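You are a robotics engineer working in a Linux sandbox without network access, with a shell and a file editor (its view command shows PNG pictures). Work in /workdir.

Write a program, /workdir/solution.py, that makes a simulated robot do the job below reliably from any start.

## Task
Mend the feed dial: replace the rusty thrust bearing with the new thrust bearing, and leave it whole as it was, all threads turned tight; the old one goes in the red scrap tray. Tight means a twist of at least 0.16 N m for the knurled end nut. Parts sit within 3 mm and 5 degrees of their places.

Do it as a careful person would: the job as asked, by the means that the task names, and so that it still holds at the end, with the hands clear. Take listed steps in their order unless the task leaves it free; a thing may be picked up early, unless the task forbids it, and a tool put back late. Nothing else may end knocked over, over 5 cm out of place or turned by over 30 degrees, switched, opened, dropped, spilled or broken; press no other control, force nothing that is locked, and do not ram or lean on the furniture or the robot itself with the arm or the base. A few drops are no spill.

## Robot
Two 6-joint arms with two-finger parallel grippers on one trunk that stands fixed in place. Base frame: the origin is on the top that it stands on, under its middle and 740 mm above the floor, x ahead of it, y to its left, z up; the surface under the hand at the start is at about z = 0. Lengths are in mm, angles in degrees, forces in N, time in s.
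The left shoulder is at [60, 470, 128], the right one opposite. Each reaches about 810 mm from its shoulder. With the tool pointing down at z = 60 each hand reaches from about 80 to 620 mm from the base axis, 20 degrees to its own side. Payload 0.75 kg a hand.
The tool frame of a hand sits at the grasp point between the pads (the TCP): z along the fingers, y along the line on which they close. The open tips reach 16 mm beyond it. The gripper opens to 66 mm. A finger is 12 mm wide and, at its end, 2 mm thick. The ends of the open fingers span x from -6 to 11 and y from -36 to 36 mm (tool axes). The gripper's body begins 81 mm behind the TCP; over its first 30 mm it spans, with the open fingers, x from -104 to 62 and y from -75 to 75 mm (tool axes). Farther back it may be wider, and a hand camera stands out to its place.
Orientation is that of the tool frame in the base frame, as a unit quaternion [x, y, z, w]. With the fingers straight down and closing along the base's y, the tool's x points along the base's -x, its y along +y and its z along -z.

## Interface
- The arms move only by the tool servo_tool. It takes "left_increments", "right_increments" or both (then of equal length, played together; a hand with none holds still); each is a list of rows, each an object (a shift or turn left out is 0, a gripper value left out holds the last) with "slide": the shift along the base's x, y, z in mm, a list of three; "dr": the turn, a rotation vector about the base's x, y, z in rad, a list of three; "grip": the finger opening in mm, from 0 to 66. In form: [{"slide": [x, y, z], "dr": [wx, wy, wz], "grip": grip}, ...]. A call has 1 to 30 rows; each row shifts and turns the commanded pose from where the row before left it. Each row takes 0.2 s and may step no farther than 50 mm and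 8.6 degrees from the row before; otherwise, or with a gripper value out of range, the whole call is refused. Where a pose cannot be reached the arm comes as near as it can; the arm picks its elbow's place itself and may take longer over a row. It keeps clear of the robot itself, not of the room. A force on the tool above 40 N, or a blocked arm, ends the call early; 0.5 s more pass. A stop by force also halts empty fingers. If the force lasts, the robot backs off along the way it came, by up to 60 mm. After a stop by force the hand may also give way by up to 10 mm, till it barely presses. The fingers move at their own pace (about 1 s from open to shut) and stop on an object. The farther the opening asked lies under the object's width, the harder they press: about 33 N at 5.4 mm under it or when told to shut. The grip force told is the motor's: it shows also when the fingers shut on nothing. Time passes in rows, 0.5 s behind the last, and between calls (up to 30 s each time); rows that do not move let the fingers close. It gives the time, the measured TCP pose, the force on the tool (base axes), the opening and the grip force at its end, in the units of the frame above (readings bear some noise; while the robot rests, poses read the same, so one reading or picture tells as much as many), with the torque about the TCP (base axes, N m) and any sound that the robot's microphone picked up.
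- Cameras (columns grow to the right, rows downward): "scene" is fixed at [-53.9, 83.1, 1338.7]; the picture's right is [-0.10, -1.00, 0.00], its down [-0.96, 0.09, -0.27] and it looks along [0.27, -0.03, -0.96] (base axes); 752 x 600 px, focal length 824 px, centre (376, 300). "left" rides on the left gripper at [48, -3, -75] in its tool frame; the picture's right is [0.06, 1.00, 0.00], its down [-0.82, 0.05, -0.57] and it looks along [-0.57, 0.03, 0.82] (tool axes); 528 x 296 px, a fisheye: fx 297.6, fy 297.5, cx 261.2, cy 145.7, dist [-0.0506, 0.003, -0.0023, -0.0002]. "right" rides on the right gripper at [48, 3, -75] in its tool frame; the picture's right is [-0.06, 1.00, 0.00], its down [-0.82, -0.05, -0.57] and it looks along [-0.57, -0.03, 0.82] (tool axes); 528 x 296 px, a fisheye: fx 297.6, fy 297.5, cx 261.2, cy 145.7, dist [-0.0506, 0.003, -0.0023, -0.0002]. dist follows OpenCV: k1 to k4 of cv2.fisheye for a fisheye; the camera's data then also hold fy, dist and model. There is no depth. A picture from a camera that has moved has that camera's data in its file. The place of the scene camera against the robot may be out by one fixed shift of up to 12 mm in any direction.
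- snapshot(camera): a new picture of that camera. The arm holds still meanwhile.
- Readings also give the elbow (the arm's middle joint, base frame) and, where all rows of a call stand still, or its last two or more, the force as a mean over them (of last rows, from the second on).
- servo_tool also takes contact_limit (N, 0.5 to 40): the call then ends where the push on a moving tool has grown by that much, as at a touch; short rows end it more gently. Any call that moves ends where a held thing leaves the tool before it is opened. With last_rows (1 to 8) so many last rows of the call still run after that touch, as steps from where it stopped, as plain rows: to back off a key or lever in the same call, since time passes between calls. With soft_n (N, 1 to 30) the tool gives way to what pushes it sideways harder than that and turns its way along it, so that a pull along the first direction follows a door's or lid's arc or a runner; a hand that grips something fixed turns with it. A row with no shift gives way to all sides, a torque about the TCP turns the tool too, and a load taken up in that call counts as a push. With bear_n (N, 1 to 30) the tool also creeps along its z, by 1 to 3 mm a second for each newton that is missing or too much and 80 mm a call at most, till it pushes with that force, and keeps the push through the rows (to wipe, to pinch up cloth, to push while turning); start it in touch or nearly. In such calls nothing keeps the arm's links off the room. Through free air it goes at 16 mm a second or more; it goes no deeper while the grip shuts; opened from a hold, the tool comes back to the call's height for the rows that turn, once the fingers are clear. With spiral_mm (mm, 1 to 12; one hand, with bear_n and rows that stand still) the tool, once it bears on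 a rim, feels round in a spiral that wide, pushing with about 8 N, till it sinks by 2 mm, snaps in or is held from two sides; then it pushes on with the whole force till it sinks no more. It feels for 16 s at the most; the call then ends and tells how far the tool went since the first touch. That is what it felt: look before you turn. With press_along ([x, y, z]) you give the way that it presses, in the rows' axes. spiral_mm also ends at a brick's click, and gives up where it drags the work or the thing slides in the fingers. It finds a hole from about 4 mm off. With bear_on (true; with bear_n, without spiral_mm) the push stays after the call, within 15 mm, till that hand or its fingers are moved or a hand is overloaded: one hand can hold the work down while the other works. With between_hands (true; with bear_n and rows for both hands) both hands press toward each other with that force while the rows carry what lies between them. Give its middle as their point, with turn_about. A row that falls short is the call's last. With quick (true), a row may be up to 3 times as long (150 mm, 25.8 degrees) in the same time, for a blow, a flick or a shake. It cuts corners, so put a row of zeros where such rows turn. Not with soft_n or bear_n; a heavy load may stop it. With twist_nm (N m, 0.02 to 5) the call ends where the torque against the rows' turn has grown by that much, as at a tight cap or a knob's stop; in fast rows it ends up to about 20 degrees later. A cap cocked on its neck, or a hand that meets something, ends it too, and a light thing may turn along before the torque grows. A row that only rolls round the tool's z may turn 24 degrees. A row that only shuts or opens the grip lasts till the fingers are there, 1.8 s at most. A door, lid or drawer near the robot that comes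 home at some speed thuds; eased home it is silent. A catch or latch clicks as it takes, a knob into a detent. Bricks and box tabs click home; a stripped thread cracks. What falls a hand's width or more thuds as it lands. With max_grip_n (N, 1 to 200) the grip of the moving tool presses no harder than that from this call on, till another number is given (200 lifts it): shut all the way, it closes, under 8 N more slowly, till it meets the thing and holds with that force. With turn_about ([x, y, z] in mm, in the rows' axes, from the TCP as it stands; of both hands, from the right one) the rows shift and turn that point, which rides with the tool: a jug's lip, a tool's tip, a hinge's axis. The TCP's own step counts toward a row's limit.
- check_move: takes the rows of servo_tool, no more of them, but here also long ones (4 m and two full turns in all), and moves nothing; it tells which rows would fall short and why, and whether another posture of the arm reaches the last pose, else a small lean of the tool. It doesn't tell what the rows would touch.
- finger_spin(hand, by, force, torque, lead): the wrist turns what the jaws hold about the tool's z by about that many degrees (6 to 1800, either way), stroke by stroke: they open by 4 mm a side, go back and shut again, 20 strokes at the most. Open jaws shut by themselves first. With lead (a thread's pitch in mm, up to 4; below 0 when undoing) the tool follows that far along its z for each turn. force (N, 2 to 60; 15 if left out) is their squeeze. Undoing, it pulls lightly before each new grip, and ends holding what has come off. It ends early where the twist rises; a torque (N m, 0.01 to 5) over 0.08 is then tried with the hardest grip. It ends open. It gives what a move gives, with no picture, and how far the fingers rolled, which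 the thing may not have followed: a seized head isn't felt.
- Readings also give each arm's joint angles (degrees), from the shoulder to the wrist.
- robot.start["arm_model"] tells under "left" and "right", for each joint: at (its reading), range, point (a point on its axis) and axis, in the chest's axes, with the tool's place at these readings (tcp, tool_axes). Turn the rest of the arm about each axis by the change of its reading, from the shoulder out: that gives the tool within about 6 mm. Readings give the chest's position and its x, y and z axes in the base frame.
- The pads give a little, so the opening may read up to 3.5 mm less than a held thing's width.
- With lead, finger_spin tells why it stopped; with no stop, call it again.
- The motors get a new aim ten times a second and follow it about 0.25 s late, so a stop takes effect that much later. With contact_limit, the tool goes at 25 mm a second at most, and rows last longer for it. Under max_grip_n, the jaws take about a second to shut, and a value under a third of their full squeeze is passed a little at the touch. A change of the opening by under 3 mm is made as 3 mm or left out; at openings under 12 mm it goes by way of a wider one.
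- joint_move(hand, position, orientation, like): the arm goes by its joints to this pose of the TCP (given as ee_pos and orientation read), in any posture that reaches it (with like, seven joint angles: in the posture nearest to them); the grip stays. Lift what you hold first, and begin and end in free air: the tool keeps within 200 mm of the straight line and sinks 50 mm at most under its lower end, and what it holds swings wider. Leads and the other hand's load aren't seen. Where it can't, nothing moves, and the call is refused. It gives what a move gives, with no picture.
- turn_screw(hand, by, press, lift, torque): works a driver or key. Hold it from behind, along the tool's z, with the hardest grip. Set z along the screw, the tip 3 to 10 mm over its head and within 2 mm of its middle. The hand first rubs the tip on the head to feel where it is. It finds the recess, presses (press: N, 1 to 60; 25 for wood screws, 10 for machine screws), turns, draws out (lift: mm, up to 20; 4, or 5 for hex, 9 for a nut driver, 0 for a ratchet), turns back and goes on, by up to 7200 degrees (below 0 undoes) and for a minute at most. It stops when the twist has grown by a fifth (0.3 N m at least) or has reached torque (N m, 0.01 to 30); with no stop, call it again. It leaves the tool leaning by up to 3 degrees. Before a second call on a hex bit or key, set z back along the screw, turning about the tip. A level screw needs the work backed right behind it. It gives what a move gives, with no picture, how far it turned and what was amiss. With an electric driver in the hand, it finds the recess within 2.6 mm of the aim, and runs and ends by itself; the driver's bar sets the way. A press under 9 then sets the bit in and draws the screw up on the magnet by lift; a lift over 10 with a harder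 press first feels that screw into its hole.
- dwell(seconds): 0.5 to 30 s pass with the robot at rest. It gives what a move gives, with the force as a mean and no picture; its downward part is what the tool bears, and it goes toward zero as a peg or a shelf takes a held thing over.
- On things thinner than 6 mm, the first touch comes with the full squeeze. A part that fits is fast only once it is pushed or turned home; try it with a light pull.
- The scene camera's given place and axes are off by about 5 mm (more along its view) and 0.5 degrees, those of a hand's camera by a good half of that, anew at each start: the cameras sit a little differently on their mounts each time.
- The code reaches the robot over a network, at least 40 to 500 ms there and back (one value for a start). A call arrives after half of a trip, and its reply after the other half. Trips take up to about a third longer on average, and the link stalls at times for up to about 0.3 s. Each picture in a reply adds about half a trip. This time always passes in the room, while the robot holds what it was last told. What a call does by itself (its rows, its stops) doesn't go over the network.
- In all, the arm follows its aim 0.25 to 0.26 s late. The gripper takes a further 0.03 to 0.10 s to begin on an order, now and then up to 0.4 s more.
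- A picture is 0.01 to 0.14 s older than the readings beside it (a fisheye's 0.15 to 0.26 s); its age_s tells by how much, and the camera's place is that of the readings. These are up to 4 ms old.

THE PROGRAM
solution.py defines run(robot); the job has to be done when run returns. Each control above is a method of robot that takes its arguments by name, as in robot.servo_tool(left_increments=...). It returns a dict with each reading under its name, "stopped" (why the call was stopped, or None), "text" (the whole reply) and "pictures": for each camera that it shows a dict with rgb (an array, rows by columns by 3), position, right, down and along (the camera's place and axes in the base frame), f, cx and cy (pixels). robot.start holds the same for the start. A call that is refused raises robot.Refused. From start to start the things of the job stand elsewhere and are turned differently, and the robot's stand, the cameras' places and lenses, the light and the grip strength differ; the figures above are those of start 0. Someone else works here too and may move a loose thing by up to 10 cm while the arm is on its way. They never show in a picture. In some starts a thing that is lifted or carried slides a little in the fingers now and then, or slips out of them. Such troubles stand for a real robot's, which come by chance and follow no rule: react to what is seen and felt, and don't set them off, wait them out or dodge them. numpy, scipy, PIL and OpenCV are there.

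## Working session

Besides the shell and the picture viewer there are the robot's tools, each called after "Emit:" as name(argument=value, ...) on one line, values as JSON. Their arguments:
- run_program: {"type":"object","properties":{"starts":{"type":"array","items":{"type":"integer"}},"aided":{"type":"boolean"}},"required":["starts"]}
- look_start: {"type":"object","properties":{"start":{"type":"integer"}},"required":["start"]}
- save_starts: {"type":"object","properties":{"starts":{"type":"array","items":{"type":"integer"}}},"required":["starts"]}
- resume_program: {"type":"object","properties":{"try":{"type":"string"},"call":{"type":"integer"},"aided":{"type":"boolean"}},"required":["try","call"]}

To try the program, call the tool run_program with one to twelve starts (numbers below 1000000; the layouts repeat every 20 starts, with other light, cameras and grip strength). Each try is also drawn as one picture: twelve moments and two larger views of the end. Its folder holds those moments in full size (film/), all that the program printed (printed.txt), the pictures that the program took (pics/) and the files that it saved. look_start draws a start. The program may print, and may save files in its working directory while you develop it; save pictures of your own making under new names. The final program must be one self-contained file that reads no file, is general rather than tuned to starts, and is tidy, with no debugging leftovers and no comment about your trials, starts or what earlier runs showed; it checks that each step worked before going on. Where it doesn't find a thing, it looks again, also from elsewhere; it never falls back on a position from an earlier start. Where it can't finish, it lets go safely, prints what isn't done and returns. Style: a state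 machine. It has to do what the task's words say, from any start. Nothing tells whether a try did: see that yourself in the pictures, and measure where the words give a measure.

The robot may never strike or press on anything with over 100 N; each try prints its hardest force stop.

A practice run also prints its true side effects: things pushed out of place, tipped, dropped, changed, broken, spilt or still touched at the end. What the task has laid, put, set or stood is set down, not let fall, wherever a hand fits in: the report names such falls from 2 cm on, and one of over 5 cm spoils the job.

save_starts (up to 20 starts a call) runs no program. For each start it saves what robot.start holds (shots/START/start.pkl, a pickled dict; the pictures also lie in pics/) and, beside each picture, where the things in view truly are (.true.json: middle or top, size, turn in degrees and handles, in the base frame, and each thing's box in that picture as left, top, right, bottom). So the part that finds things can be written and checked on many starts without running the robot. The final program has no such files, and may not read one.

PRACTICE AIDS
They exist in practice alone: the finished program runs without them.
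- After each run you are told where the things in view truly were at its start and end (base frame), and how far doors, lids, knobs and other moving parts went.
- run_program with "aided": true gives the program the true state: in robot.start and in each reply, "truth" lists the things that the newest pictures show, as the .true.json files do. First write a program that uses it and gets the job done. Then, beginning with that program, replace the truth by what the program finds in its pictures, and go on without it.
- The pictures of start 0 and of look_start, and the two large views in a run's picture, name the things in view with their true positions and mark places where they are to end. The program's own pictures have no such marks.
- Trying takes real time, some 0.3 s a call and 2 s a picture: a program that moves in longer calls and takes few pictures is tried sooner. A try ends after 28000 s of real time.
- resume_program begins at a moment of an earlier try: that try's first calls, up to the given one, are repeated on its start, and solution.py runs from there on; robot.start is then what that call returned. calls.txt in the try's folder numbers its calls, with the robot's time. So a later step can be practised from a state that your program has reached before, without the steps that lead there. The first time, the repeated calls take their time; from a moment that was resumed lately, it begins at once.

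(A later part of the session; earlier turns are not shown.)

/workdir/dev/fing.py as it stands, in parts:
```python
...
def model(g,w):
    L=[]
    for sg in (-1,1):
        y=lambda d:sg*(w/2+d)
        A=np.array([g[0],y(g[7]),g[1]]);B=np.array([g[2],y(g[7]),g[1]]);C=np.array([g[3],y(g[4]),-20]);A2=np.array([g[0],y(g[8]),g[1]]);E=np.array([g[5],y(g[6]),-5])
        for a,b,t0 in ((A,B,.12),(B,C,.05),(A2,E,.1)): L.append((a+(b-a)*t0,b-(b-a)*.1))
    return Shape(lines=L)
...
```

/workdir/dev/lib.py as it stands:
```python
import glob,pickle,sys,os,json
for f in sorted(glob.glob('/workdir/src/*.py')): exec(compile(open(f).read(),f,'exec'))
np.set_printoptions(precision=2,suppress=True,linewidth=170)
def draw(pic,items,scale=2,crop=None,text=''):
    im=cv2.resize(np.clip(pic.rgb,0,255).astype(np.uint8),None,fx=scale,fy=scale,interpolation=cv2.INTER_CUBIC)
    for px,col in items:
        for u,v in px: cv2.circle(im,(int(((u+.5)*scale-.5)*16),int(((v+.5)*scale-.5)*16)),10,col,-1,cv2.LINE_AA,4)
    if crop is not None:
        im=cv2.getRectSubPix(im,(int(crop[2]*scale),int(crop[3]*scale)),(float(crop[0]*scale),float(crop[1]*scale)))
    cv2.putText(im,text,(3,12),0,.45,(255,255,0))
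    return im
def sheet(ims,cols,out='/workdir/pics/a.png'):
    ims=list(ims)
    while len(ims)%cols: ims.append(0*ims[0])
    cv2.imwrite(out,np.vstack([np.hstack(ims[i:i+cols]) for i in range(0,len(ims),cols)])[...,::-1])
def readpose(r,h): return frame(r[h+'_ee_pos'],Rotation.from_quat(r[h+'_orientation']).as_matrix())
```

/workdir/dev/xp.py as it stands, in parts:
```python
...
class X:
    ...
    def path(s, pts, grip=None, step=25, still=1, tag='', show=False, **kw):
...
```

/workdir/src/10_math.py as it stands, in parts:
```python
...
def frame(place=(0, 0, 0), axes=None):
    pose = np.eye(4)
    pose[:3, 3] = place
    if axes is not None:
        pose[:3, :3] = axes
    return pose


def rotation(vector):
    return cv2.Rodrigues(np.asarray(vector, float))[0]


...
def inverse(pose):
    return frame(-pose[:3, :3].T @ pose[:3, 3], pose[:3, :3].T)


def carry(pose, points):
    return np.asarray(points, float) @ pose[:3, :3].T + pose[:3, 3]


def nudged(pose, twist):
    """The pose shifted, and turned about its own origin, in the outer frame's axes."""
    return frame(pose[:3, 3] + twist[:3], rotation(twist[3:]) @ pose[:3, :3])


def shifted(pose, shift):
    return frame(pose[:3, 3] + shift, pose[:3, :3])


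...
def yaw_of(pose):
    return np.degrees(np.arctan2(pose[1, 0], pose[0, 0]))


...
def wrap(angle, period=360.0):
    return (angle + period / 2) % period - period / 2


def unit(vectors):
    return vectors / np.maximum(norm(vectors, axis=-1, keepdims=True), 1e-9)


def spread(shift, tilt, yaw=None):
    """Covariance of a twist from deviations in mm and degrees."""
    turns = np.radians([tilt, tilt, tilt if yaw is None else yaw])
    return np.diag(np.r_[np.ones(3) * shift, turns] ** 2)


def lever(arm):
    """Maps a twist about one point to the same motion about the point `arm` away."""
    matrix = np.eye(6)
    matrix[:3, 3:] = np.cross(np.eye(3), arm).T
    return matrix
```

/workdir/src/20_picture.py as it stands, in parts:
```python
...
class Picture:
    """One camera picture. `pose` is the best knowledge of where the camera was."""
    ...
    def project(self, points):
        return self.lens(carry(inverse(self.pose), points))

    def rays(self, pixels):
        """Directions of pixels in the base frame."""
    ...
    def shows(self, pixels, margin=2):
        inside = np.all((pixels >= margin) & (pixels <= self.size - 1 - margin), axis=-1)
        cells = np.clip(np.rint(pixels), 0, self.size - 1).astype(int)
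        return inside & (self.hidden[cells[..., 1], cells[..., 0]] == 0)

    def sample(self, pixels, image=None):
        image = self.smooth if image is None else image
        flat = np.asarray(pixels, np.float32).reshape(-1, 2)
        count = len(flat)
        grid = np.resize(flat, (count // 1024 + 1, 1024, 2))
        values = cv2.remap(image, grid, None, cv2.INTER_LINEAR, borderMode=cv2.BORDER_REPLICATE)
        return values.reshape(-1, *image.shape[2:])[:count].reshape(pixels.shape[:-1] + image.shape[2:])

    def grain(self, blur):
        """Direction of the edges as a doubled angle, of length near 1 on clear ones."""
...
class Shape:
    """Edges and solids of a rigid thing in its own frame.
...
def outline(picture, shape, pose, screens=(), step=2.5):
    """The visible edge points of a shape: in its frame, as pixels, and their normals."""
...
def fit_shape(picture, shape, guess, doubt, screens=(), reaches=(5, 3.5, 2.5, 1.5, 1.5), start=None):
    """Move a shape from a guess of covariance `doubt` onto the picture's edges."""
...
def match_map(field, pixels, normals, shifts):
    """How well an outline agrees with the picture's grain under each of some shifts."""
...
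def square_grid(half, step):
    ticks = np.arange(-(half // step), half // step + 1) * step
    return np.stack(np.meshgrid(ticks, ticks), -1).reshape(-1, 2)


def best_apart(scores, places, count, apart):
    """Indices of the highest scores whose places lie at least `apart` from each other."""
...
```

```bash
cd /workdir; cat > src/30_shapes.py <<'EOF'
# ---------------------------------------------------------------------------
# Shapes: the gripper's fingers, the dial and its parts
# ---------------------------------------------------------------------------
def finger_edges(width):
    """The three straight edges that each finger shows its camera, in the tool frame."""
    edges = np.array([[(8.3, 0.0, 15.9), (0.7, 0.0, 15.9)],
                      [(-0.9, 0.15, 14.1), (-11.7, 3.1, -16.4)],
                      [(9.95, 3.25, 13.8), (13.4, 10.05, -2.9)]]) + (0, width / 2, 0)
    return Shape(lines=[*edges, *(edges * (1, -1, 1))])


def finger_hulls(width):
    hull = np.array([(9.5, 0, 16), (-0.3, 0, 16), (9.5, 2.4, 16), (-13, 3.4, -20), (13.9, 11, -5),
                     (-24, 5, -55), (19, 25, -30), (22, 70, -50), (-24, 70, -62)]) + (0, width / 2, 0)
    return hull, hull * (1, -1, 1)


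def polygon(corners):
    return list(zip(corners, np.roll(corners, 1, axis=0)))


def hexagon(x, y, z, radius):
    angles = np.radians(np.arange(6) * 60)
    return polygon(np.c_[x + radius * np.cos(angles), y + radius * np.sin(angles), z + 0 * angles])


CORNERS = np.array([(1, 1), (1, -1), (-1, -1), (-1, 1)])
EOF
cat > dev/dial0.py <<'EOF'
import sys; sys.path.insert(0,'/workdir/dev')
from lib import *
def mask_fingers(p,tool,w):
    p.hidden[:]=0
    for h in finger_hulls(w):
        pts=np.vstack([a+np.outer(np.linspace(0,1,6),b-a) for a in h for b in h])
        cv2.fillConvexPoly(p.hidden,cv2.convexHull(np.rint(p.project(carry(tool,pts))).astype(np.int32)),1)
    p.hidden=cv2.dilate(p.hidden,np.ones((5,5),np.uint8))
def calib(p,read,w=66):
    p.pose=inverse(read)@p.told; sh=finger_edges(w)
    _,px,n=outline(p,sh,np.eye(4)); S=square_grid(20,1); d=S[match_map(p.grain(1.5),px,n,S).argmax()]
    f=fit_shape(p,sh,np.eye(4),spread(2.2,.25),start=frame(p.pose[:3,:3]@np.r_[d*103/297,0]))
    return inverse(f.pose)@p.pose,f
plate=Shape(lines=polygon(np.c_[CORNERS*(44.7,59.7),[11.3]*4])+[l for c in CORNERS for l in hexagon(*(c*(32,47)),17,7.2)],solids=[(0,0,22,12,60),(0,0,29,60,70)])
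stack=Shape(rings=[(0,0,153,13.7),(0,0,153,4.3),(0,0,104,27.5)],walls=[(0,0,14,139,152),(0,0,28,84,102)],solids=[(0,0,28,82,104),(0,0,19,104,116),(0,0,15,116,134),(0,0,14,135,153),(0,34.5,12.5,116,135),(0,-50,9,119,133),(0,-50,7.5,133,170)]+[(0,y,5.5,121,131) for y in range(-42,25,5)])
def load(run,h='right'):
    L=pickle.load(open(run+'/log.pkl','rb')); st=L[0]['r']; mount,f=calib(Picture(st['pictures'][h]),readpose(st,h))
    out=[]
    for l in L:
        if 'snap' in l:
            p=Picture(l['snap']['pictures'][h]); read=p.told@inverse(inverse(readpose(st,h))@Picture(st['pictures'][h]).told)
            p.pose=read@mount; mask_fingers(p,read,l['r'][h+'_width']); out.append((p,read,l))
    return L,mount,out
if __name__=='__main__':
  for run in sys.argv[1:]:
    L,mount,V=load(run); dial=frame(L[0]['dial']); ims=[]; res=[]
    for p,read,l in V:
        best=None; _,px,n=outline(p,plate,dial,[(stack,dial)]); 
        if len(px)<8: res.append(None); continue
        S=square_grid(50,2); sc=match_map(p.grain(2),px,n,S)
        arm=dial[:3,3]-read[:3,3]; D=lever(arm)@spread(10,4)@lever(arm).T
        for k in best_apart(sc,S,4,8):
            c=p.project(dial[:3,3]); a,b=p.rays([c,c+S[k]]); e=p.pose[:3,3]
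            st=frame(e,rotation(np.cross(a,b)))@frame(-e)@dial
            f=fit_shape(p,plate,dial,D,[(stack,st)],(6,4,3),st)
            f=fit_shape(p,plate+stack,dial,D,(),(10,7,5,3,2,1.5,1.5),f.pose)
            if best is None or f.share>best.share: best=f
        true=dial@inverse(best.pose)@read; g=gap(true,read); sd=np.sqrt(np.diag(np.linalg.inv(best.information+np.linalg.inv(D))))
        print(read[:3,3]-dial[:3,3],'%4.0f'%yaw_of(read@frame(axes=np.diag([-1,1,-1]))),'%.2f %3d'%(best.share,best.count),g[:3],np.degrees(g[3:]),'sd',np.degrees(sd[3:]))
        ims.append(draw(p,[(outline(p,plate+stack,best.pose)[1],(255,0,255))],1.5,(264,110,260,220))); res.append(true)
    sheet(ims[:20],5); pickle.dump(res,open(run+'/true.pkl','wb'))
EOF
python3 dev/dial0.py runs/004_start4
```

```text
[-71.22  -3.23 209.63]    0 0.72 336 [ 5.06 -7.07 -0.29] [-1.42  3.25  2.34] sd [0.08 0.13 0.19]
[-50.87 -49.1  200.86]   45 0.82 301 [ 3.25 -5.12  0.87] [-1.18  3.65  2.1 ] sd [0.12 0.13 0.19]
[ -2.33 -74.15 205.31]   90 0.73 306 [ 0.01 -6.19  1.32] [0.05 2.65 2.02] sd [0.21 0.08 0.19]
[ 47.93 -52.3  204.56]  135 0.66 288 [-7.12  2.3   8.61] [-2.98  0.58  2.45] sd [0.15 0.14 0.18]
[ -0.74 -42.05 186.51]   90 0.72 327 [ 1.09 -7.09  1.63] [-0.17  2.73  1.94] sd [0.15 0.06 0.19]
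[-28.77 -29.82 189.06]   45 0.72 297 [ 3.07 -5.51  0.83] [-0.99  3.63  2.11] sd [0.12 0.13 0.19]
[-40.25  -2.58 197.26]    0 0.71 336 [ 4.1  -7.55 -0.04] [-0.35  3.14  2.14] sd [0.07 0.12 0.19]
[-31.    25.   196.31]  -40 0.75 262 [ 5.11 -9.43 -0.45] [-0.39  3.29  2.3 ] sd [0.1  0.1  0.21]
[  0.65  -0.74 184.45]   -0 0.73 186 [ 2.7  -7.53  0.62] [-0.17  2.41  0.43] sd [0.11 0.31 1.08]
[ -0.16  -0.75 184.6 ]   45 0.49 238 [ 2.26 -3.    5.92] [-1.51  3.14  2.61] sd [0.15 0.11 0.29]
[ -0.72  -1.57 188.09]   90 0.45 268 [-0.34 -2.56  5.83] [-2.73  2.13 -0.91] sd [0.19 0.1  0.34]
[  0.11  -1.61 187.36]  -90 0.40 212 [-7.92  1.22  8.92] [-1.66 -0.31 -0.09] sd [0.19 0.14 0.47]
[  6.58 -32.28 192.63] -122 0.83  89 [ 2.39 -7.83  1.44] [-1.16  4.57  1.78] sd [0.13 0.74 0.61]
[ 10.25 -55.33 124.47] -123 0.62 183 [-2.7  -1.23  9.29] [-2.8  -0.76  2.  ] sd [0.15 0.25 0.26]
[ 16.24 -94.94  75.45] -127 0.64 199 [ 3.91 -6.5   5.36] [ 1.93 -0.39  1.08] sd [0.59 0.5  0.25]
[-21.79 -67.48 196.04] -139 0.69 111 [ 1.9  -3.49  0.65] [-1.05  2.55  2.22] sd [0.63 0.29 0.31]
[-38.13 -84.59 126.49] -140 0.72 225 [ 4.95 -4.15  6.49] [-1.23  1.73  1.75] sd [0.76 0.17 0.16]
[ -64.08 -114.57   76.5 ] -143 0.72 212 [10.4  -2.7   5.09] [ 0.7  -1.3   0.07] sd [0.37 0.42 0.19]
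[-68.26 -84.81 201.54] -152 0.79 204 [ 5.41 -5.23 -2.8 ] [-1.92  2.02  1.45] sd [0.26 0.15 0.22]
[-68.31 -83.52 123.72] -151 0.76 236 [ 2.05 -3.97 -2.07] [ 0.27 -0.57  1.05] sd [0.43 0.59 0.17]
[-71.24 -82.43  73.61] -151 0.73 272 [12.08 -2.95  3.32] [ 0.38 -1.3  -0.49] sd [0.29 0.44 0.15]
[ 99.06 -83.19 201.16] -159 0.52 266 [10.42 -1.04  4.01] [0.74 2.05 2.74] sd [0.22 0.37 0.29]
[102.92 -84.39 189.23] -160 0.80 278 [ 2.79 -3.3   7.57] [ 1.26 -0.4   2.28] sd [0.17 0.2  0.24]
[ 97.56 -85.34 197.47] -160 0.80 266 [ 2.21 -2.58  7.53] [ 1.08 -0.51  2.32] sd [0.16 0.18 0.25]
[101.21 -83.92 195.17] -160 0.82 271 [ 2.9  -3.37  7.31] [ 1.24 -0.35  2.35] sd [0.17 0.19 0.25]
[ 96.63 -85.45 191.44] -159 0.79 272 [ 2.14 -2.91  7.71] [ 1.15 -0.54  2.3 ] sd [0.17 0.2  0.24]
[ 99.57 -84.56 196.44] -159 0.80 268 [ 1.74 -3.24  7.76] [ 1.15 -0.58  2.29] sd [0.17 0.2  0.25]
[100.21 -84.68 194.87] -160 0.79 269 [ 2.21 -3.27  7.72] [ 1.19 -0.51  2.31] sd [0.17 0.2  0.25]
[100.56 -85.73 193.6 ] -160 0.82 270 [ 2.7  -3.25  7.45] [ 1.23 -0.34  2.39] sd [0.16 0.19 0.25]
[100.71 -84.94 195.9 ] -159 0.79 271 [ 2.77 -3.77  7.1 ] [ 1.34 -0.23  2.32] sd [0.17 0.2  0.24]
[101.36 -85.24 191.32] -159 0.81 274 [ 2.68 -3.52  7.57] [ 1.32 -0.33  2.3 ] sd [0.17 0.19 0.25]
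[ 97.49 -85.76 198.12] -160 0.82 266 [ 2.29 -3.43  7.37] [ 1.23 -0.34  2.33] sd [0.16 0.18 0.25]
[101.94 -85.59 190.14] -160 0.73 276 [ 3.59 -3.96  5.79] [1.49 0.05 2.22] sd [0.18 0.2  0.24]
[ 98.24 -86.09 196.81] -160 0.50 272 [13.05 -2.31  1.45] [1.17 2.94 2.66] sd [0.21 0.41 0.27]
```

View /workdir/pics/a.png

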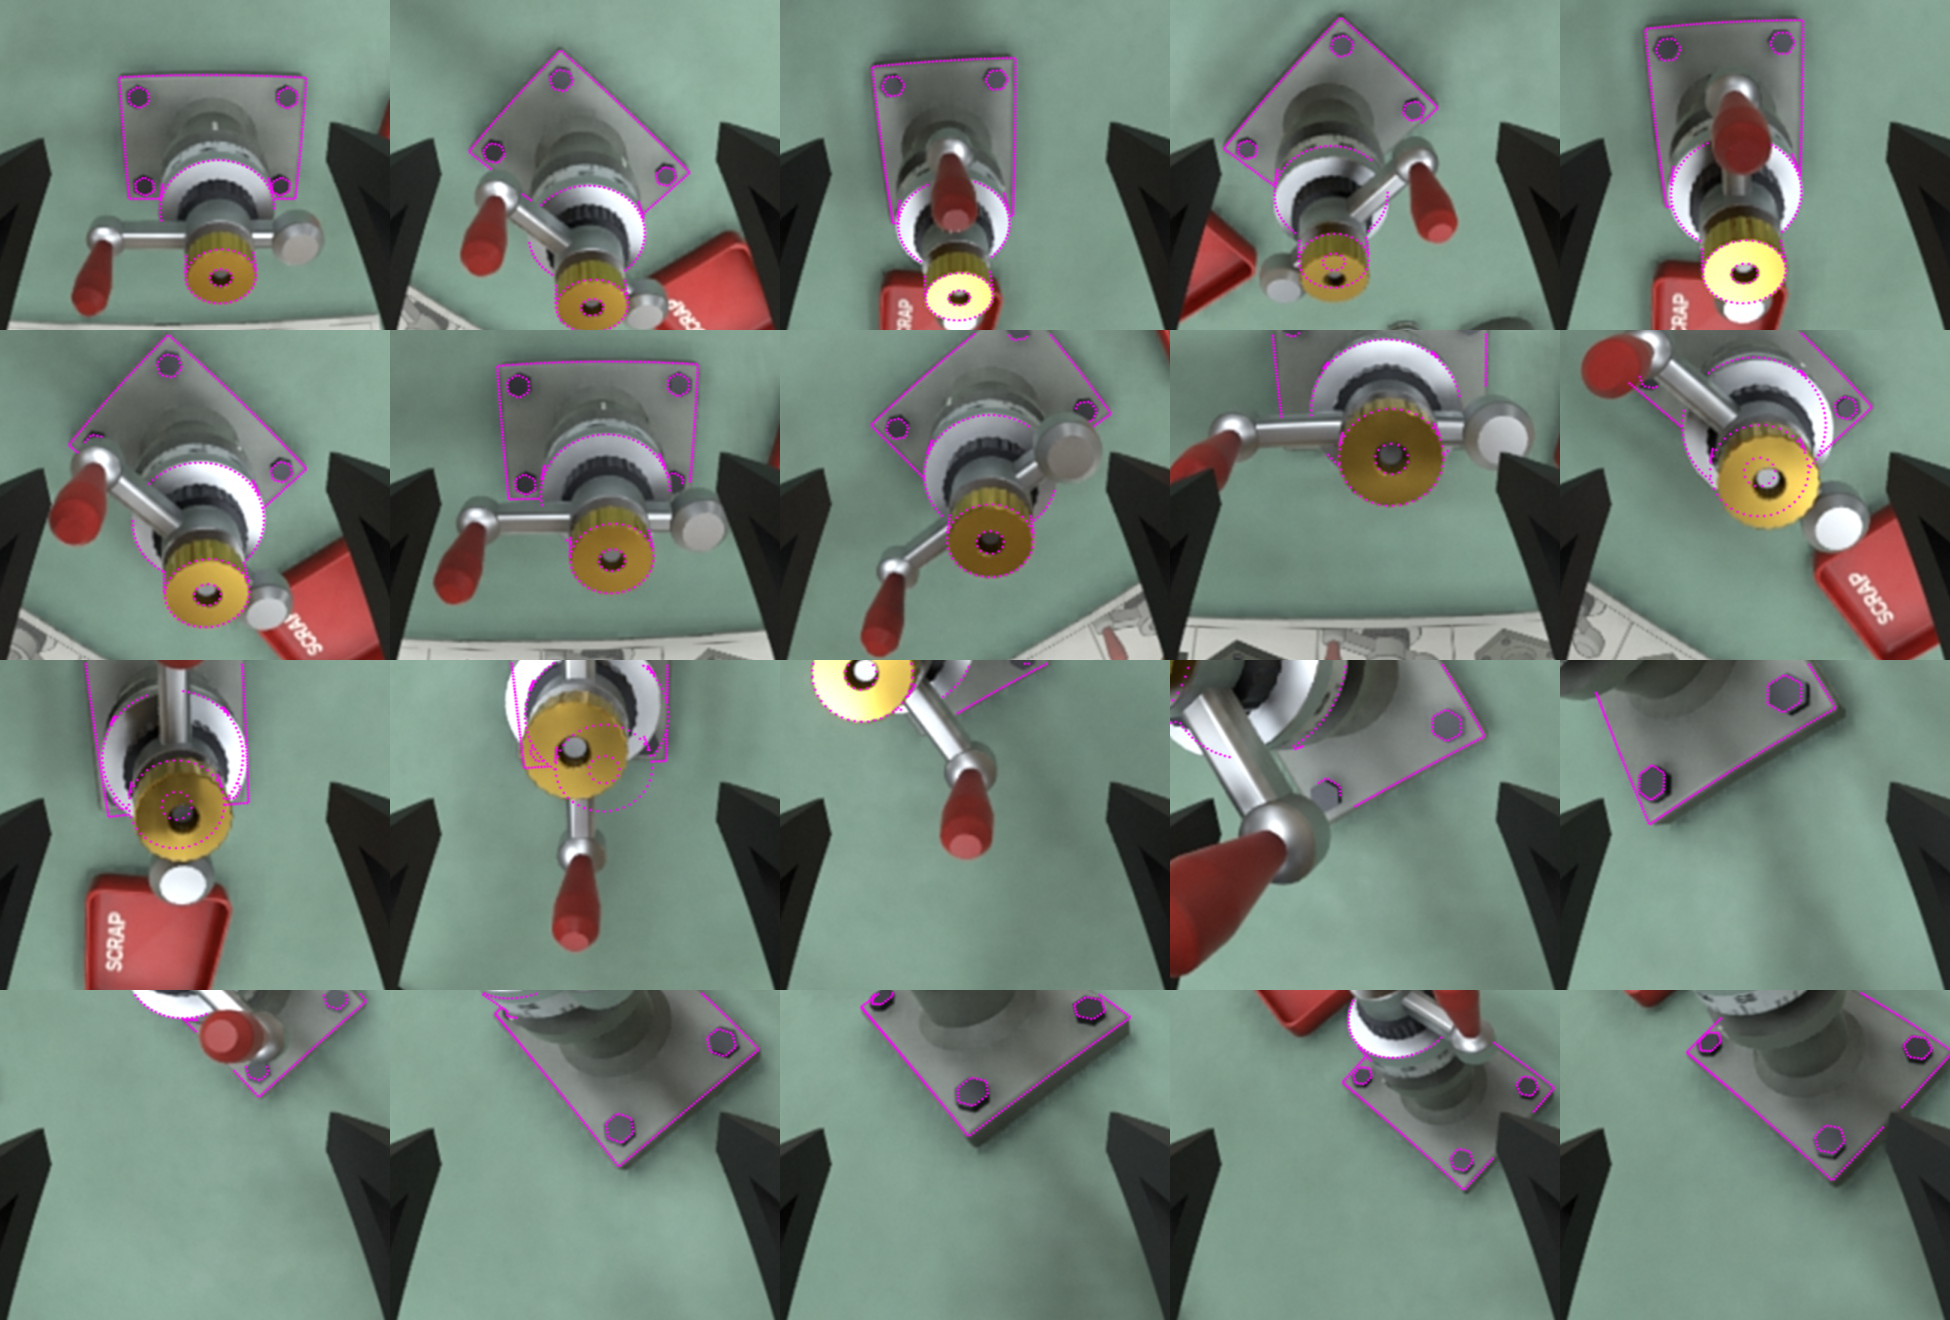

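```bash
cd /workdir; python3 dev/dial0.py runs/004_start2 runs/004_start5 | cut -c1-100 | awk 'NR<=14 || (NR>34 && NR<=48)'; cat > dev/vote.py <<'EOF'
import sys; sys.path.insert(0,'/workdir/dev')
from dial0 import *
def vote(views,cx=0,cy=0,rmax=34,z0=0,z1=175,res=.25,half=1.2):
    r,z=np.meshgrid(np.arange(0,rmax,res),np.arange(z1,z0,-res)); acc=np.zeros(r.shape); cnt=np.zeros(r.shape)+1e-6
    for p,dial in views:
        eye=carry(inverse(dial),p.pose[:3,3]); a0=np.arctan2(eye[1]-cy,eye[0]-cx)
        gu=cv2.Sobel(p.rgb,cv2.CV_32F,1,0,scale=1/8); gv=cv2.Sobel(p.rgb,cv2.CV_32F,0,1,scale=1/8)
        for a in a0+np.linspace(-half,half,15):
            P=np.dstack([cx+r*np.cos(a),cy+r*np.sin(a),z]); px=p.project(carry(dial,P)); t=unit(p.project(carry(dial,P+.1*np.array([-np.sin(a),np.cos(a),0])))-px)
            g=norm(p.sample(px,gu)*t[...,1:]-p.sample(px,gv)*t[...,:1],axis=-1); ok=p.shows(px)
            acc+=ok*np.sqrt(g); cnt+=ok
    im=(acc/cnt)**2; im=np.clip(im/np.percentile(im,99.7)*255,0,255).astype(np.uint8); im=cv2.cvtColor(cv2.resize(im,None,fx=2,fy=2),cv2.COLOR_GRAY2RGB)
    for zz in range(int(z0),int(z1),5):
        Y=int((z1-zz)/res*2); cv2.line(im,(0,Y),(8,Y),(255,255,0)); cv2.putText(im,str(zz),(9,Y+4),0,.35,(255,255,0))
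        for rr in range(5,int(rmax),5): cv2.circle(im,(int(rr/res*2),Y),1,(255,0,0),-1)
    return im
if __name__=='__main__':
    views=[]
    for run in ('runs/004_start4','runs/004_start2','runs/004_start5'):
        L,mount,V=load(run); T=pickle.load(open(run+'/true.pkl','rb')); dial=frame(L[0]['dial'])
        for k,((p,read,l),t) in enumerate(zip(V,T)):
            if t is None: continue
            p.pose=t@mount; f=fit_shape(p,plate+stack,dial,spread(1,1),(),(1.5,))
            if f.share>.69 and f.count>255 and k<24: views.append((p,dial))
    print(len(views)); pickle.dump(views,open('/tmp/views.pkl','wb'))
    sheet([vote(views,z0=0,z1=90),vote(views,z0=75,z1=165),vote(views,0,34.5,20,85,175,half=2),vote(views,0,-50,16,85,175,half=2)][0:4],4) if 0 else cv2.imwrite('pics/a.png',np.hstack([vote(views,z0=0,z1=90),vote(views,z0=75,z1=165),vote(views,0,34.5,20,85,175,half=2),vote(views,0,-50,16,85,175,half=2)])[...,::-1])
EOF
python3 dev/vote.py
```

```text
[-71.19  -0.26 208.99]    0 0.72 335 [-2.13  2.57  1.  ] [ 2.2   2.15 -1.42] sd [0.09 0.14 0.19]
[-49.74 -49.7  199.96]   45 0.79 312 [-3.33  4.24  2.87] [ 1.92  1.72 -1.67] sd [0.11 0.11 0.18]
[ -3.16 -71.58 203.85]   90 0.75 316 [-4.76  2.01  2.83] [ 2.63  0.48 -1.63] sd [0.18 0.08 0.18]
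[ 47.24 -51.22 203.65]  135 0.74 292 [-4.63  2.69  3.11] [ 1.89  0.34 -1.37] sd [0.14 0.14 0.19]
[  0.28 -41.65 187.06]   90 0.70 272 [-3.19  3.41  1.41] [ 2.59  1.4  -0.49] sd [0.2  0.09 0.33]
[-28.26 -28.36 189.55]   45 0.76 276 [-2.63  4.22  2.05] [ 1.9   1.89 -1.73] sd [0.1  0.12 0.23]
[-41.09  -1.56 198.1 ]    0 0.72 336 [-2.95  2.02  1.52] [ 2.9   1.71 -1.49] sd [0.07 0.12 0.17]
[-31.08  24.52 197.47]  -40 0.71 295 [-3.23  0.28  1.39] [ 3.    1.67 -1.36] sd [0.11 0.13 0.19]
[ -1.31  -0.58 192.59]   -0 0.70 191 [-2.66  2.52  1.04] [ 2.2   1.37 -1.49] sd [0.08 0.26 0.56]
[ -0.79  -0.67 192.79]   45 0.73 213 [-4.19  2.26  2.32] [3.12 1.15 0.02] sd [0.1  0.1  0.27]
[ -1.04  -0.14 193.69]   90 0.80 215 [-4.14  3.39  1.55] [ 2.02  1.72 -0.66] sd [0.13 0.09 0.37]
[ -0.06  -1.61 194.29]  -90 0.74 251 [-4.22  0.11  0.76] [ 2.74  1.18 -1.21] sd [0.14 0.09 0.35]
[  9.29 -42.79 193.3 ] -132 0.72 112 [-4.    2.12  3.11] [ 1.78  0.75 -1.08] sd [0.14 0.37 0.6 ]
[ 10.94 -64.44 124.45] -133 0.58 201 [-3.5   3.89 10.33] [ 0.36 -1.54 -2.13] sd [0.14 0.2  0.22]
[-70.59  -2.32 207.17]    0 0.74 336 [ 0.37 -2.25  1.51] [ 1.16  3.14 -5.01] sd [0.08 0.13 0.18]
[-50.92 -49.28 202.11]   45 0.79 307 [-0.91 -0.35  2.45] [ 1.24  3.07 -5.2 ] sd [0.11 0.12 0.18]
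[ -2.89 -71.6  203.74]   90 0.80 315 [-1.22 -1.66  2.47] [ 2.15  2.92 -5.02] sd [0.19 0.07 0.17]
[ 45.5  -50.98 203.76]  135 0.78 295 [-2.37 -0.13  3.06] [ 1.22  1.62 -5.01] sd [0.13 0.14 0.19]
[  0.68 -40.52 191.22]   90 0.71 288 [-1.02 -2.17  3.04] [ 1.95  2.99 -5.1 ] sd [0.17 0.07 0.2 ]
[-28.26 -28.6  192.08]   45 0.78 285 [ 0.14 -0.41  1.58] [ 1.14  3.28 -5.14] sd [0.1  0.11 0.21]
[-41.26  -1.13 197.66]   -0 0.77 333 [-0.09 -3.19  1.78] [ 2.1   2.91 -4.99] sd [0.07 0.11 0.17]
[-30.86  24.45 198.02]  -40 0.75 279 [-0.07 -4.34  1.79] [ 2.07  2.85 -5.08] sd [0.09 0.11 0.19]
[ -1.32   0.15 193.31]    0 0.74 190 [-0.29 -2.12  1.53] [ 1.53  2.37 -5.07] sd [0.08 0.26 0.53]
[ -2.    -0.28 193.01]   45 0.78 213 [-0.86 -2.55  2.31] [ 2.57  2.46 -3.31] sd [0.12 0.1  0.29]
[ -1.89  -0.54 193.78]   90 0.66 238 [-0.8  -2.19  2.31] [ 2.09  2.89 -0.04] sd [0.21 0.11 0.57]
[ -0.22  -1.7  194.23]  -90 0.71 227 [-1.92 -2.89  2.75] [ 1.47  2.16 -2.96] sd [0.15 0.1  0.35]
[  7.51 -43.02 194.86] -131 0.76 102 [-1.39 -1.72  3.38] [ 0.99  2.02 -4.78] sd [0.15 0.6  0.73]
[ 12.13 -64.94 125.9 ] -134 0.59 193 [-8.86  7.3   7.58] [-2.67 -2.47 -5.22] sd [0.14 0.19 0.24]
25
```

View /workdir/pics/a.png

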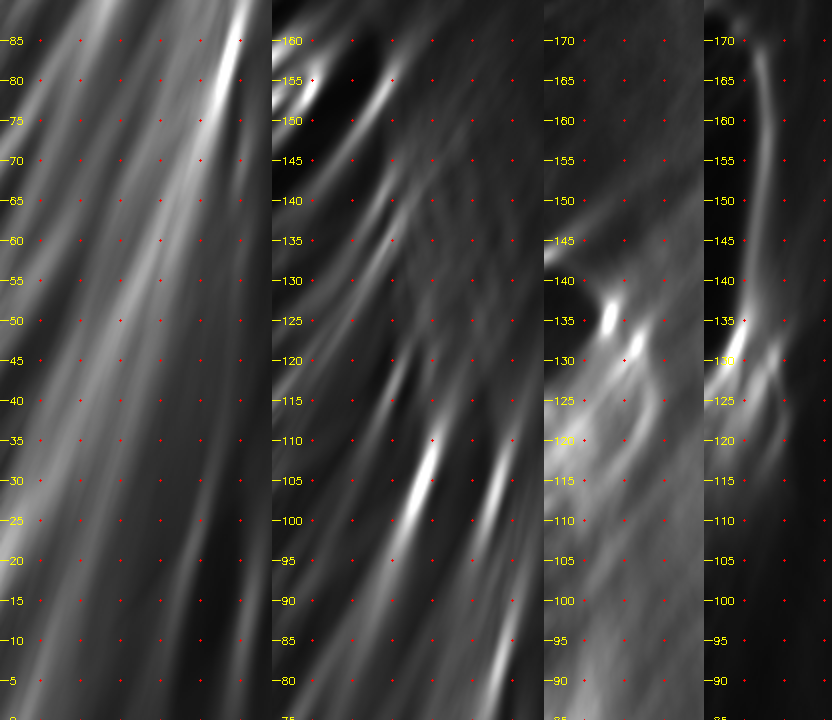

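```bash
cd /workdir; cat > src/50_chain.py <<'EOF'
# ---------------------------------------------------------------------------
# The arms: kinematics, and where a hand truly is
# ---------------------------------------------------------------------------
DOWN = np.diag([-1.0, 1.0, -1.0])
JOINTS = [0, 1, 3, 4, 5, 6]


def hand_pose(place, yaw, lean=(0, 0, 0)):
    """Fingers down, the camera looking toward `yaw`, then leant by a rotation vector."""
    return frame(place, rotation(lean) @ rotation(EZ * np.radians(yaw)) @ DOWN)


def yaw_and_lean(pose):
    axis = np.cross(-EZ, pose[:3, 2])
    lean = unit(axis) * np.arctan2(norm(axis), -pose[2, 2])
    return yaw_of(rotation(-lean) @ pose[:3, :3] @ DOWN), lean


class Chain:
    """The six joints of one arm."""

    def __init__(self, model, chest):
        self.rest = np.radians(model["at"])[JOINTS]
        self.limits = np.radians(model["range"])[JOINTS]
        self.points = carry(chest, model["point"])[JOINTS]
        self.axes = unit(np.array(model["axis"])[JOINTS] @ chest[:3, :3].T)
        self.tool = chest @ frame(model["tcp"], Rotation.from_matrix(np.transpose(model["tool_axes"])).as_matrix())
        self.shoulder = self.points[1]
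        self.length = norm(self.points[2] - self.points[1]) + norm(self.points[4] - self.points[2])
        self.hand_length = norm(self.tool[:3, 3] - self.points[4])

    def forward(self, angles):
        """The tool's pose, and each joint's point and axis."""
        link, points, axes = np.eye(4), [], []
        for point, axis, turn in zip(self.points, self.axes, angles - self.rest):
            points.append(carry(link, point))
            axes.append(link[:3, :3] @ axis)
            link = link @ frame(point, rotation(axis * turn)) @ frame(-point)
        return link @ self.tool, np.array(points), np.array(axes)

    def jacobian(self, angles):
        tool, points, axes = self.forward(angles)
        return np.vstack([np.cross(axes, tool[:3, 3] - points).T, axes.T])

    def heading(self, place):
        return np.degrees(np.arctan2(place[1] - self.shoulder[1], place[0] - self.shoulder[0]))

    def unwound(self, yaw, place):
        """The same yaw as the wrist meets it, within half a turn of the arm's heading."""
        return self.heading(place) + wrap(yaw - self.heading(place))

    def slack(self, pose):
        """How many mm the arm is short of being stretched."""
        return self.length - norm(pose[:3, 3] - self.hand_length * pose[:3, 2] - self.shoulder)

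    def solve(self, pose):
        """Joint angles for a pose, elbow up; as near as possible where it is out of reach."""
        heading = np.radians(self.heading(pose[:3, 3]))
        roll = np.radians(wrap(yaw_and_lean(pose)[0] - np.degrees(heading)))
        sense = np.sign(self.axes[0, 2])
        angles = np.array([sense * heading, 0.4, 1.2, 0.0, 1.6, -sense * roll])
        scale = np.array([1, 1, 1, 300, 300, 300])
        for _ in range(25):
            miss = scale * gap(pose, self.forward(angles)[0])
            if norm(miss) < 0.01:
                break
            slopes = scale[:, None] * self.jacobian(angles)
            step = np.linalg.solve(slopes.T @ slopes + 30 * np.eye(6), slopes.T @ miss)
            angles = angles + step / max(1.0, 2.5 * abs(step).max())
            angles[2] = max(angles[2], 0.03)
        return angles

    def reaches(self, pose, spare=8.0):
        if self.slack(pose) < spare:
            return False
        angles = self.solve(pose)
        margins = np.minimum(angles - self.limits[:, 0], self.limits[:, 1] - angles)
        return bool(np.all(margins > np.radians([5, 0.25 * spare, 0, 5, 0.25 * spare, 8])))


EOF
cat > dev/xp.py <<'EOF'
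import sys; sys.path.insert(0,'/workdir/dev')
from lib import *
import time
class X:
    def __init__(s, robot, h='right'):
        s.robot=robot; s.h=h; st=robot.start; s.r=st
        s.cmd=readpose(st,h); s.log=[dict(tag='start',r=st)]
        s.chain=Chain(st['arm_model'][h],frame(st['chest position']))
    def rows(s,goal,step=25):
        a=s.cmd; (y0,l0),(y1,l1)=yaw_and_lean(a),yaw_and_lean(goal); y0=s.chain.unwound(y0,a[:3,3]); y1=s.chain.unwound(y1,goal[:3,3])
        n=int(max(1,np.ceil(norm(goal[:3,3]-a[:3,3])/step),np.ceil((abs(y1-y0)+np.degrees(norm(l1-l0)))/7.5)))
        rows=[]
        for k in range(1,n+1):
            t=k/n; T=hand_pose(a[:3,3]*(1-t)+t*goal[:3,3],y0*(1-t)+t*y1,l0*(1-t)+t*l1); g=gap(T,s.cmd); s.cmd=T
            rows.append(dict(slide=g[:3].tolist(),dr=g[3:].tolist()))
        return rows
    def play(s,rows,tag='',show=False,**kw):
        while rows:
            r=s.r=s.robot.servo_tool(**{s.h+'_increments':rows[:30]},**kw); rows=rows[30:]
            s.log.append(dict(tag=tag,cmd=s.cmd.copy(),r=r))
            if r['stopped'] or 'out of reach' in r['text']:
                s.show(tag+' EARLY'); s.cmd=s.read(); return r
        if show: s.show(tag)
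        return r
    def read(s): return readpose(s.r,s.h)
    def go(s,*goals,step=25,grip=None,still=1,**kw):
        rows=[r for g in goals for r in s.rows(g,step)]+[{} for _ in range(still)]
        if grip is not None:
            for r in rows: r['grip']=grip
        return s.play(rows,**kw)
    def notes(s):
        return [t for t in s.r['text'].split('\n') if not t.startswith(('left_','right_','chest','clock')) and 'allow a turn' not in t]
    def show(s,tag=''):
        r=s.r;h=s.h; g=gap(s.read(),s.cmd)
        print(tag,'t',r['clock'],'read',s.read()[:3,3],'lag',g[:3],np.degrees(g[3:]),'F',r[h+'_force'],'T',r[h+'_wrist_torque'],'w',r[h+'_width'],r[h+'_finger_force'],r['stopped'],s.notes())
    def snap(s,tag='',cam=None):
        r=s.robot.snapshot(camera=cam or s.h); s.log.append(dict(tag=tag,snap=r,r=s.r,cmd=s.cmd.copy())); return r
    def save(s): pickle.dump(s.log,open('log.pkl','wb'))
EOF
python3 - <<'EOF'
import sys; sys.path.insert(0,'dev')
from lib import *
s=pickle.load(open('shots/0/start.pkl','rb'))
for h in ('left','right'):
    c=Chain(s['arm_model'][h],frame(s['chest position'])); print(c.length,c.hand_length,np.degrees(c.solve(readpose(s,h))),s[h+'_joint angles'])
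    sg=1 if h=='left' else -1
    for yaw in (-170,-90,0,90,170): T=hand_pose((370,sg*30,180),yaw); q=c.solve(T); print(yaw,np.degrees(q),norm(gap(T,c.forward(q)[0])),c.reaches(T),c.slack(T))
EOF
cat > solution.py <<'EOF'
import sys; sys.path.insert(0,'/workdir/dev')
from xp import *
def run(robot):
    x=X(robot)
    dial=np.array([t['centre'] for t in robot.start['truth'] if t['name']=='knurled end nut'][0])*[1,1,0]
    x.log[0]['dial']=dial
    def view(d,a,z,yaw=None,tilt=0,tag='v',up=True):
        u=np.array([np.cos(np.radians(a)),np.sin(np.radians(a)),0])
        T=hand_pose(dial-u*d+[0,0,z],a if yaw is None else yaw,np.radians(tilt)*np.cross(u,EZ))
        if not x.chain.reaches(T,3): print('skip',d,a,z,tilt); return
        if up: x.go(shifted(x.cmd,EZ*max(0,210-x.cmd[2,3])),shifted(T,EZ*(210-z)),step=40,still=0)
        x.go(T,still=2); x.snap(tag)
    for a in (0,45,90,135):
        view(80,a,210); view(45,a,200)
        if a in (45,90): view(125,a,150,tilt=20,up=False); view(130,a,95,tilt=40,up=False); view(125,a,65,tilt=50,up=False); view(130,a,150,tilt=30,up=False)
    for a in (100,60,20):
        view(170,a,200); view(170,a,120,up=False); view(170,a,70,up=False); view(170,a,200,up=False)
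    for a in (90,45,0,-45,-90): view(0,a,200)
    view(50,-90,200)
    view(60,45,205)
    for e in np.eye(3):
        for s in (1,-1):
            T=x.cmd; x.go(shifted(T,e*s*12),T,step=6,still=2); x.snap('h')
    for e in np.eye(3):
        for s in (1,-1):
            T=x.cmd; x.go(nudged(T,np.r_[0,0,0,e*s*.1]),T,still=2); x.snap('h')
    x.save()
EOF
```

```text
605.8371493595155 199.73064361784853 [ 60.33  20.86  43.15  -0.02 117.04  59.93] [60.4, 20.8, 0.0, 43.2, 0.0, 117.0, 60.0]
-170 [  54.82   42.48   33.9    -0.05  103.6  -115.24] 0.0018117987358795245 True 11.759337169684386
-90 [ 54.81  42.57  33.73  -0.03 103.74 -35.24] 0.0019359495141239107 True 11.759337169684386
0 [ 54.79  42.52  33.83   0.04 103.69  54.75] 0.0018636368061919811 True 11.759337169684386
90 [ 54.8   42.41  34.02   0.03 103.53 144.76] 0.0017265387597000072 True 11.759337169684386
170 [  54.82   42.45   33.95   -0.04  103.57 -135.23] 0.0017761595538961566 True 11.759337169684386
605.8427797999161 199.72526129661213 [ 60.17  18.87  46.23   0.04 115.85  59.8 ] [60.2, 18.8, 0.0, 46.4, 0.0, 115.8, 59.8]
-170 [  54.85   42.72   33.47   -0.04  103.79 -135.2 ] 0.002159494328868599 True 11.323026406601457
-90 [ 54.84  42.68  33.53   0.02 103.76 144.8 ] 0.0021097625132856204 True 11.323026406601457
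0 [ 54.83  42.74  33.43   0.04 103.87  54.8 ] 0.0021945032675067403 True 11.323026406601457
90 [ 54.84  42.78  33.35  -0.03 103.91 -35.21] 0.0022595741269744573 True 11.323026406601457
170 [  54.85   42.73   33.44   -0.04  103.82 -115.2 ] 0.002185367474388776 True 11.323026406601457
```

Emit:
run_program(starts=[4,2], aided=true)

```text
start 4: the program ran to its end; ended at 154 s after 112 calls; force stops 0; side effects: none; picture: runs/005_start4/film.png
truly, at the start (base frame, mm): new thrust bearing middle [109.0, 45.0, 6.0], turned 63.0 degrees; graduated drum middle [320.0, -80.0, 93.0], turned -90.0 degrees; black lock ring middle [320.0, -80.0, 110.0], turned -90.0 degrees; ball crank middle [320.0, -86.0, 143.0], turned -90.0 degrees; knurled end nut middle [320.0, -80.0, 144.0], turned -90.0 degrees; rusty thrust bearing middle [320.0, -80.0, 76.0], turned -90.0 degrees; red scrap tray top [341.0, 100.0, 4.0], turned 80.0 degrees; green countersink middle [259.0, 453.0, 30.0], turned -90.0 degrees; yellow center drill middle [261.0, 509.0, 30.0], turned -90.0 degrees; bronze reducing sleeve middle [388.0, 453.0, 30.0], turned -90.0 degrees; red bar stop middle [259.0, 397.0, 30.0], turned -90.0 degrees; bronze reducing sleeve middle [388.0, 509.0, 30.0], turned -90.0 degrees; bronze reducing sleeve middle [388.0, 397.0, 30.0], turned -90.0 degrees; tooling board middle [305.0, 425.0, 15.0], turned -90.0 degrees; blue twist drill middle [250.0, 341.0, 30.0], turned -90.0 degrees; bronze reducing sleeve middle [388.0, 341.0, 30.0], turned -90.0 degrees
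truly, at the end (base frame, mm): new thrust bearing middle [109.0, 45.0, 6.0], turned 63.0 degrees; graduated drum middle [320.0, -80.0, 93.0], turned -90.0 degrees; black lock ring middle [320.0, -80.0, 110.0], turned -90.0 degrees; ball crank middle [320.0, -86.0, 143.0], turned -90.0 degrees; knurled end nut middle [320.0, -80.0, 144.0], turned -90.0 degrees; rusty thrust bearing middle [320.0, -80.0, 76.0], turned -90.0 degrees; red scrap tray top [341.0, 100.0, 4.0], turned 80.0 degrees; green countersink middle [259.0, 453.0, 30.0], turned -90.0 degrees; yellow center drill middle [261.0, 509.0, 30.0], turned -90.0 degrees; bronze reducing sleeve middle [388.0, 453.0, 30.0], turned -90.0 degrees; red bar stop middle [259.0, 397.0, 30.0], turned -90.0 degrees; bronze reducing sleeve middle [388.0, 509.0, 30.0], turned -90.0 degrees; red scrap tray middle [341.0, 100.0, 13.0], turned -100.0 degrees; bronze reducing sleeve middle [388.0, 397.0, 30.0], turned -90.0 degrees; tooling board middle [305.0, 425.0, 15.0], turned -90.0 degrees; blue twist drill middle [250.0, 341.0, 30.0], turned -90.0 degrees

start 2: the program ran to its end; ended at 142 s after 112 calls; force stops 0; side effects: none; picture: runs/005_start2/film.png
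truly, at the start (base frame, mm): new thrust bearing middle [170.0, -87.0, 6.0], turned -46.0 degrees; graduated drum middle [370.0, -130.0, 93.0], turned -90.0 degrees; black lock ring middle [370.0, -130.0, 110.0], turned -90.0 degrees; ball crank middle [370.0, -136.0, 143.0], turned -90.0 degrees; knurled end nut middle [370.0, -130.0, 144.0], turned -90.0 degrees; rusty thrust bearing middle [370.0, -130.0, 76.0], turned -90.0 degrees; red scrap tray top [388.0, 58.0, 4.0], turned 96.0 degrees; yellow center drill middle [310.0, 459.0, 30.0], turned -90.0 degrees; green countersink middle [309.0, 403.0, 30.0], turned -90.0 degrees; red bar stop middle [309.0, 347.0, 30.0], turned -90.0 degrees; bronze reducing sleeve middle [438.0, 459.0, 30.0], turned -90.0 degrees; bronze reducing sleeve middle [438.0, 403.0, 30.0], turned -90.0 degrees; tooling board middle [355.0, 375.0, 15.0], turned -90.0 degrees; blue twist drill middle [300.0, 291.0, 30.0], turned -90.0 degrees; bronze reducing sleeve middle [438.0, 347.0, 30.0], turned -90.0 degrees; bronze reducing sleeve middle [438.0, 291.0, 30.0], turned -90.0 degrees
truly, at the end (base frame, mm): new thrust bearing middle [170.0, -87.0, 6.0], turned -46.0 degrees; graduated drum middle [370.0, -130.0, 93.0], turned -90.0 degrees; black lock ring middle [370.0, -130.0, 110.0], turned -90.0 degrees; ball crank middle [370.0, -136.0, 143.0], turned -90.0 degrees; knurled end nut middle [370.0, -130.0, 144.0], turned -90.0 degrees; rusty thrust bearing middle [370.0, -130.0, 76.0], turned -90.0 degrees; red scrap tray top [388.0, 58.0, 4.0], turned 96.0 degrees; yellow center drill middle [310.0, 459.0, 30.0], turned -90.0 degrees; green countersink middle [309.0, 403.0, 30.0], turned -90.0 degrees; red scrap tray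 middle [388.0, 58.0, 13.0], turned -84.0 degrees; red bar stop middle [309.0, 347.0, 30.0], turned -90.0 degrees; feed dial leaflet middle [627.0, -158.0, 133.0], turned -89.0 degrees; bronze reducing sleeve middle [438.0, 459.0, 30.0], turned -90.0 degrees; bronze reducing sleeve middle [438.0, 403.0, 30.0], turned -90.0 degrees; tooling board middle [355.0, 375.0, 15.0], turned -90.0 degrees; blue twist drill middle [300.0, 291.0, 30.0], turned -90.0 degrees
 EARLY t 19.9 read [ 279.7 -223.6   88.9] lag [-1.91 -5.21 23.9 ] [-3.82  4.84 -0.06] F [-1.7, 2.7, 3.2] T [-0.31, 0.09, -0.19] w 66.0 0.0 None ["right hand out of reach, approached as far as the arm can: row 1 (row 1: the arm can't take that pose from this posture; short by 4.0 mm and 1.0 degrees)"]
```

```bash
cd /workdir; python3 - <<'EOF'
import sys; sys.path.insert(0,'dev')
from dial0 import *
L,mount,V=load('runs/005_start4')
sheet([draw(V[k][0],[],2,(264,148,250,296),str(k)) for k in (5,6,12)],3)
print(len(V))
EOF
```

```text
47
```

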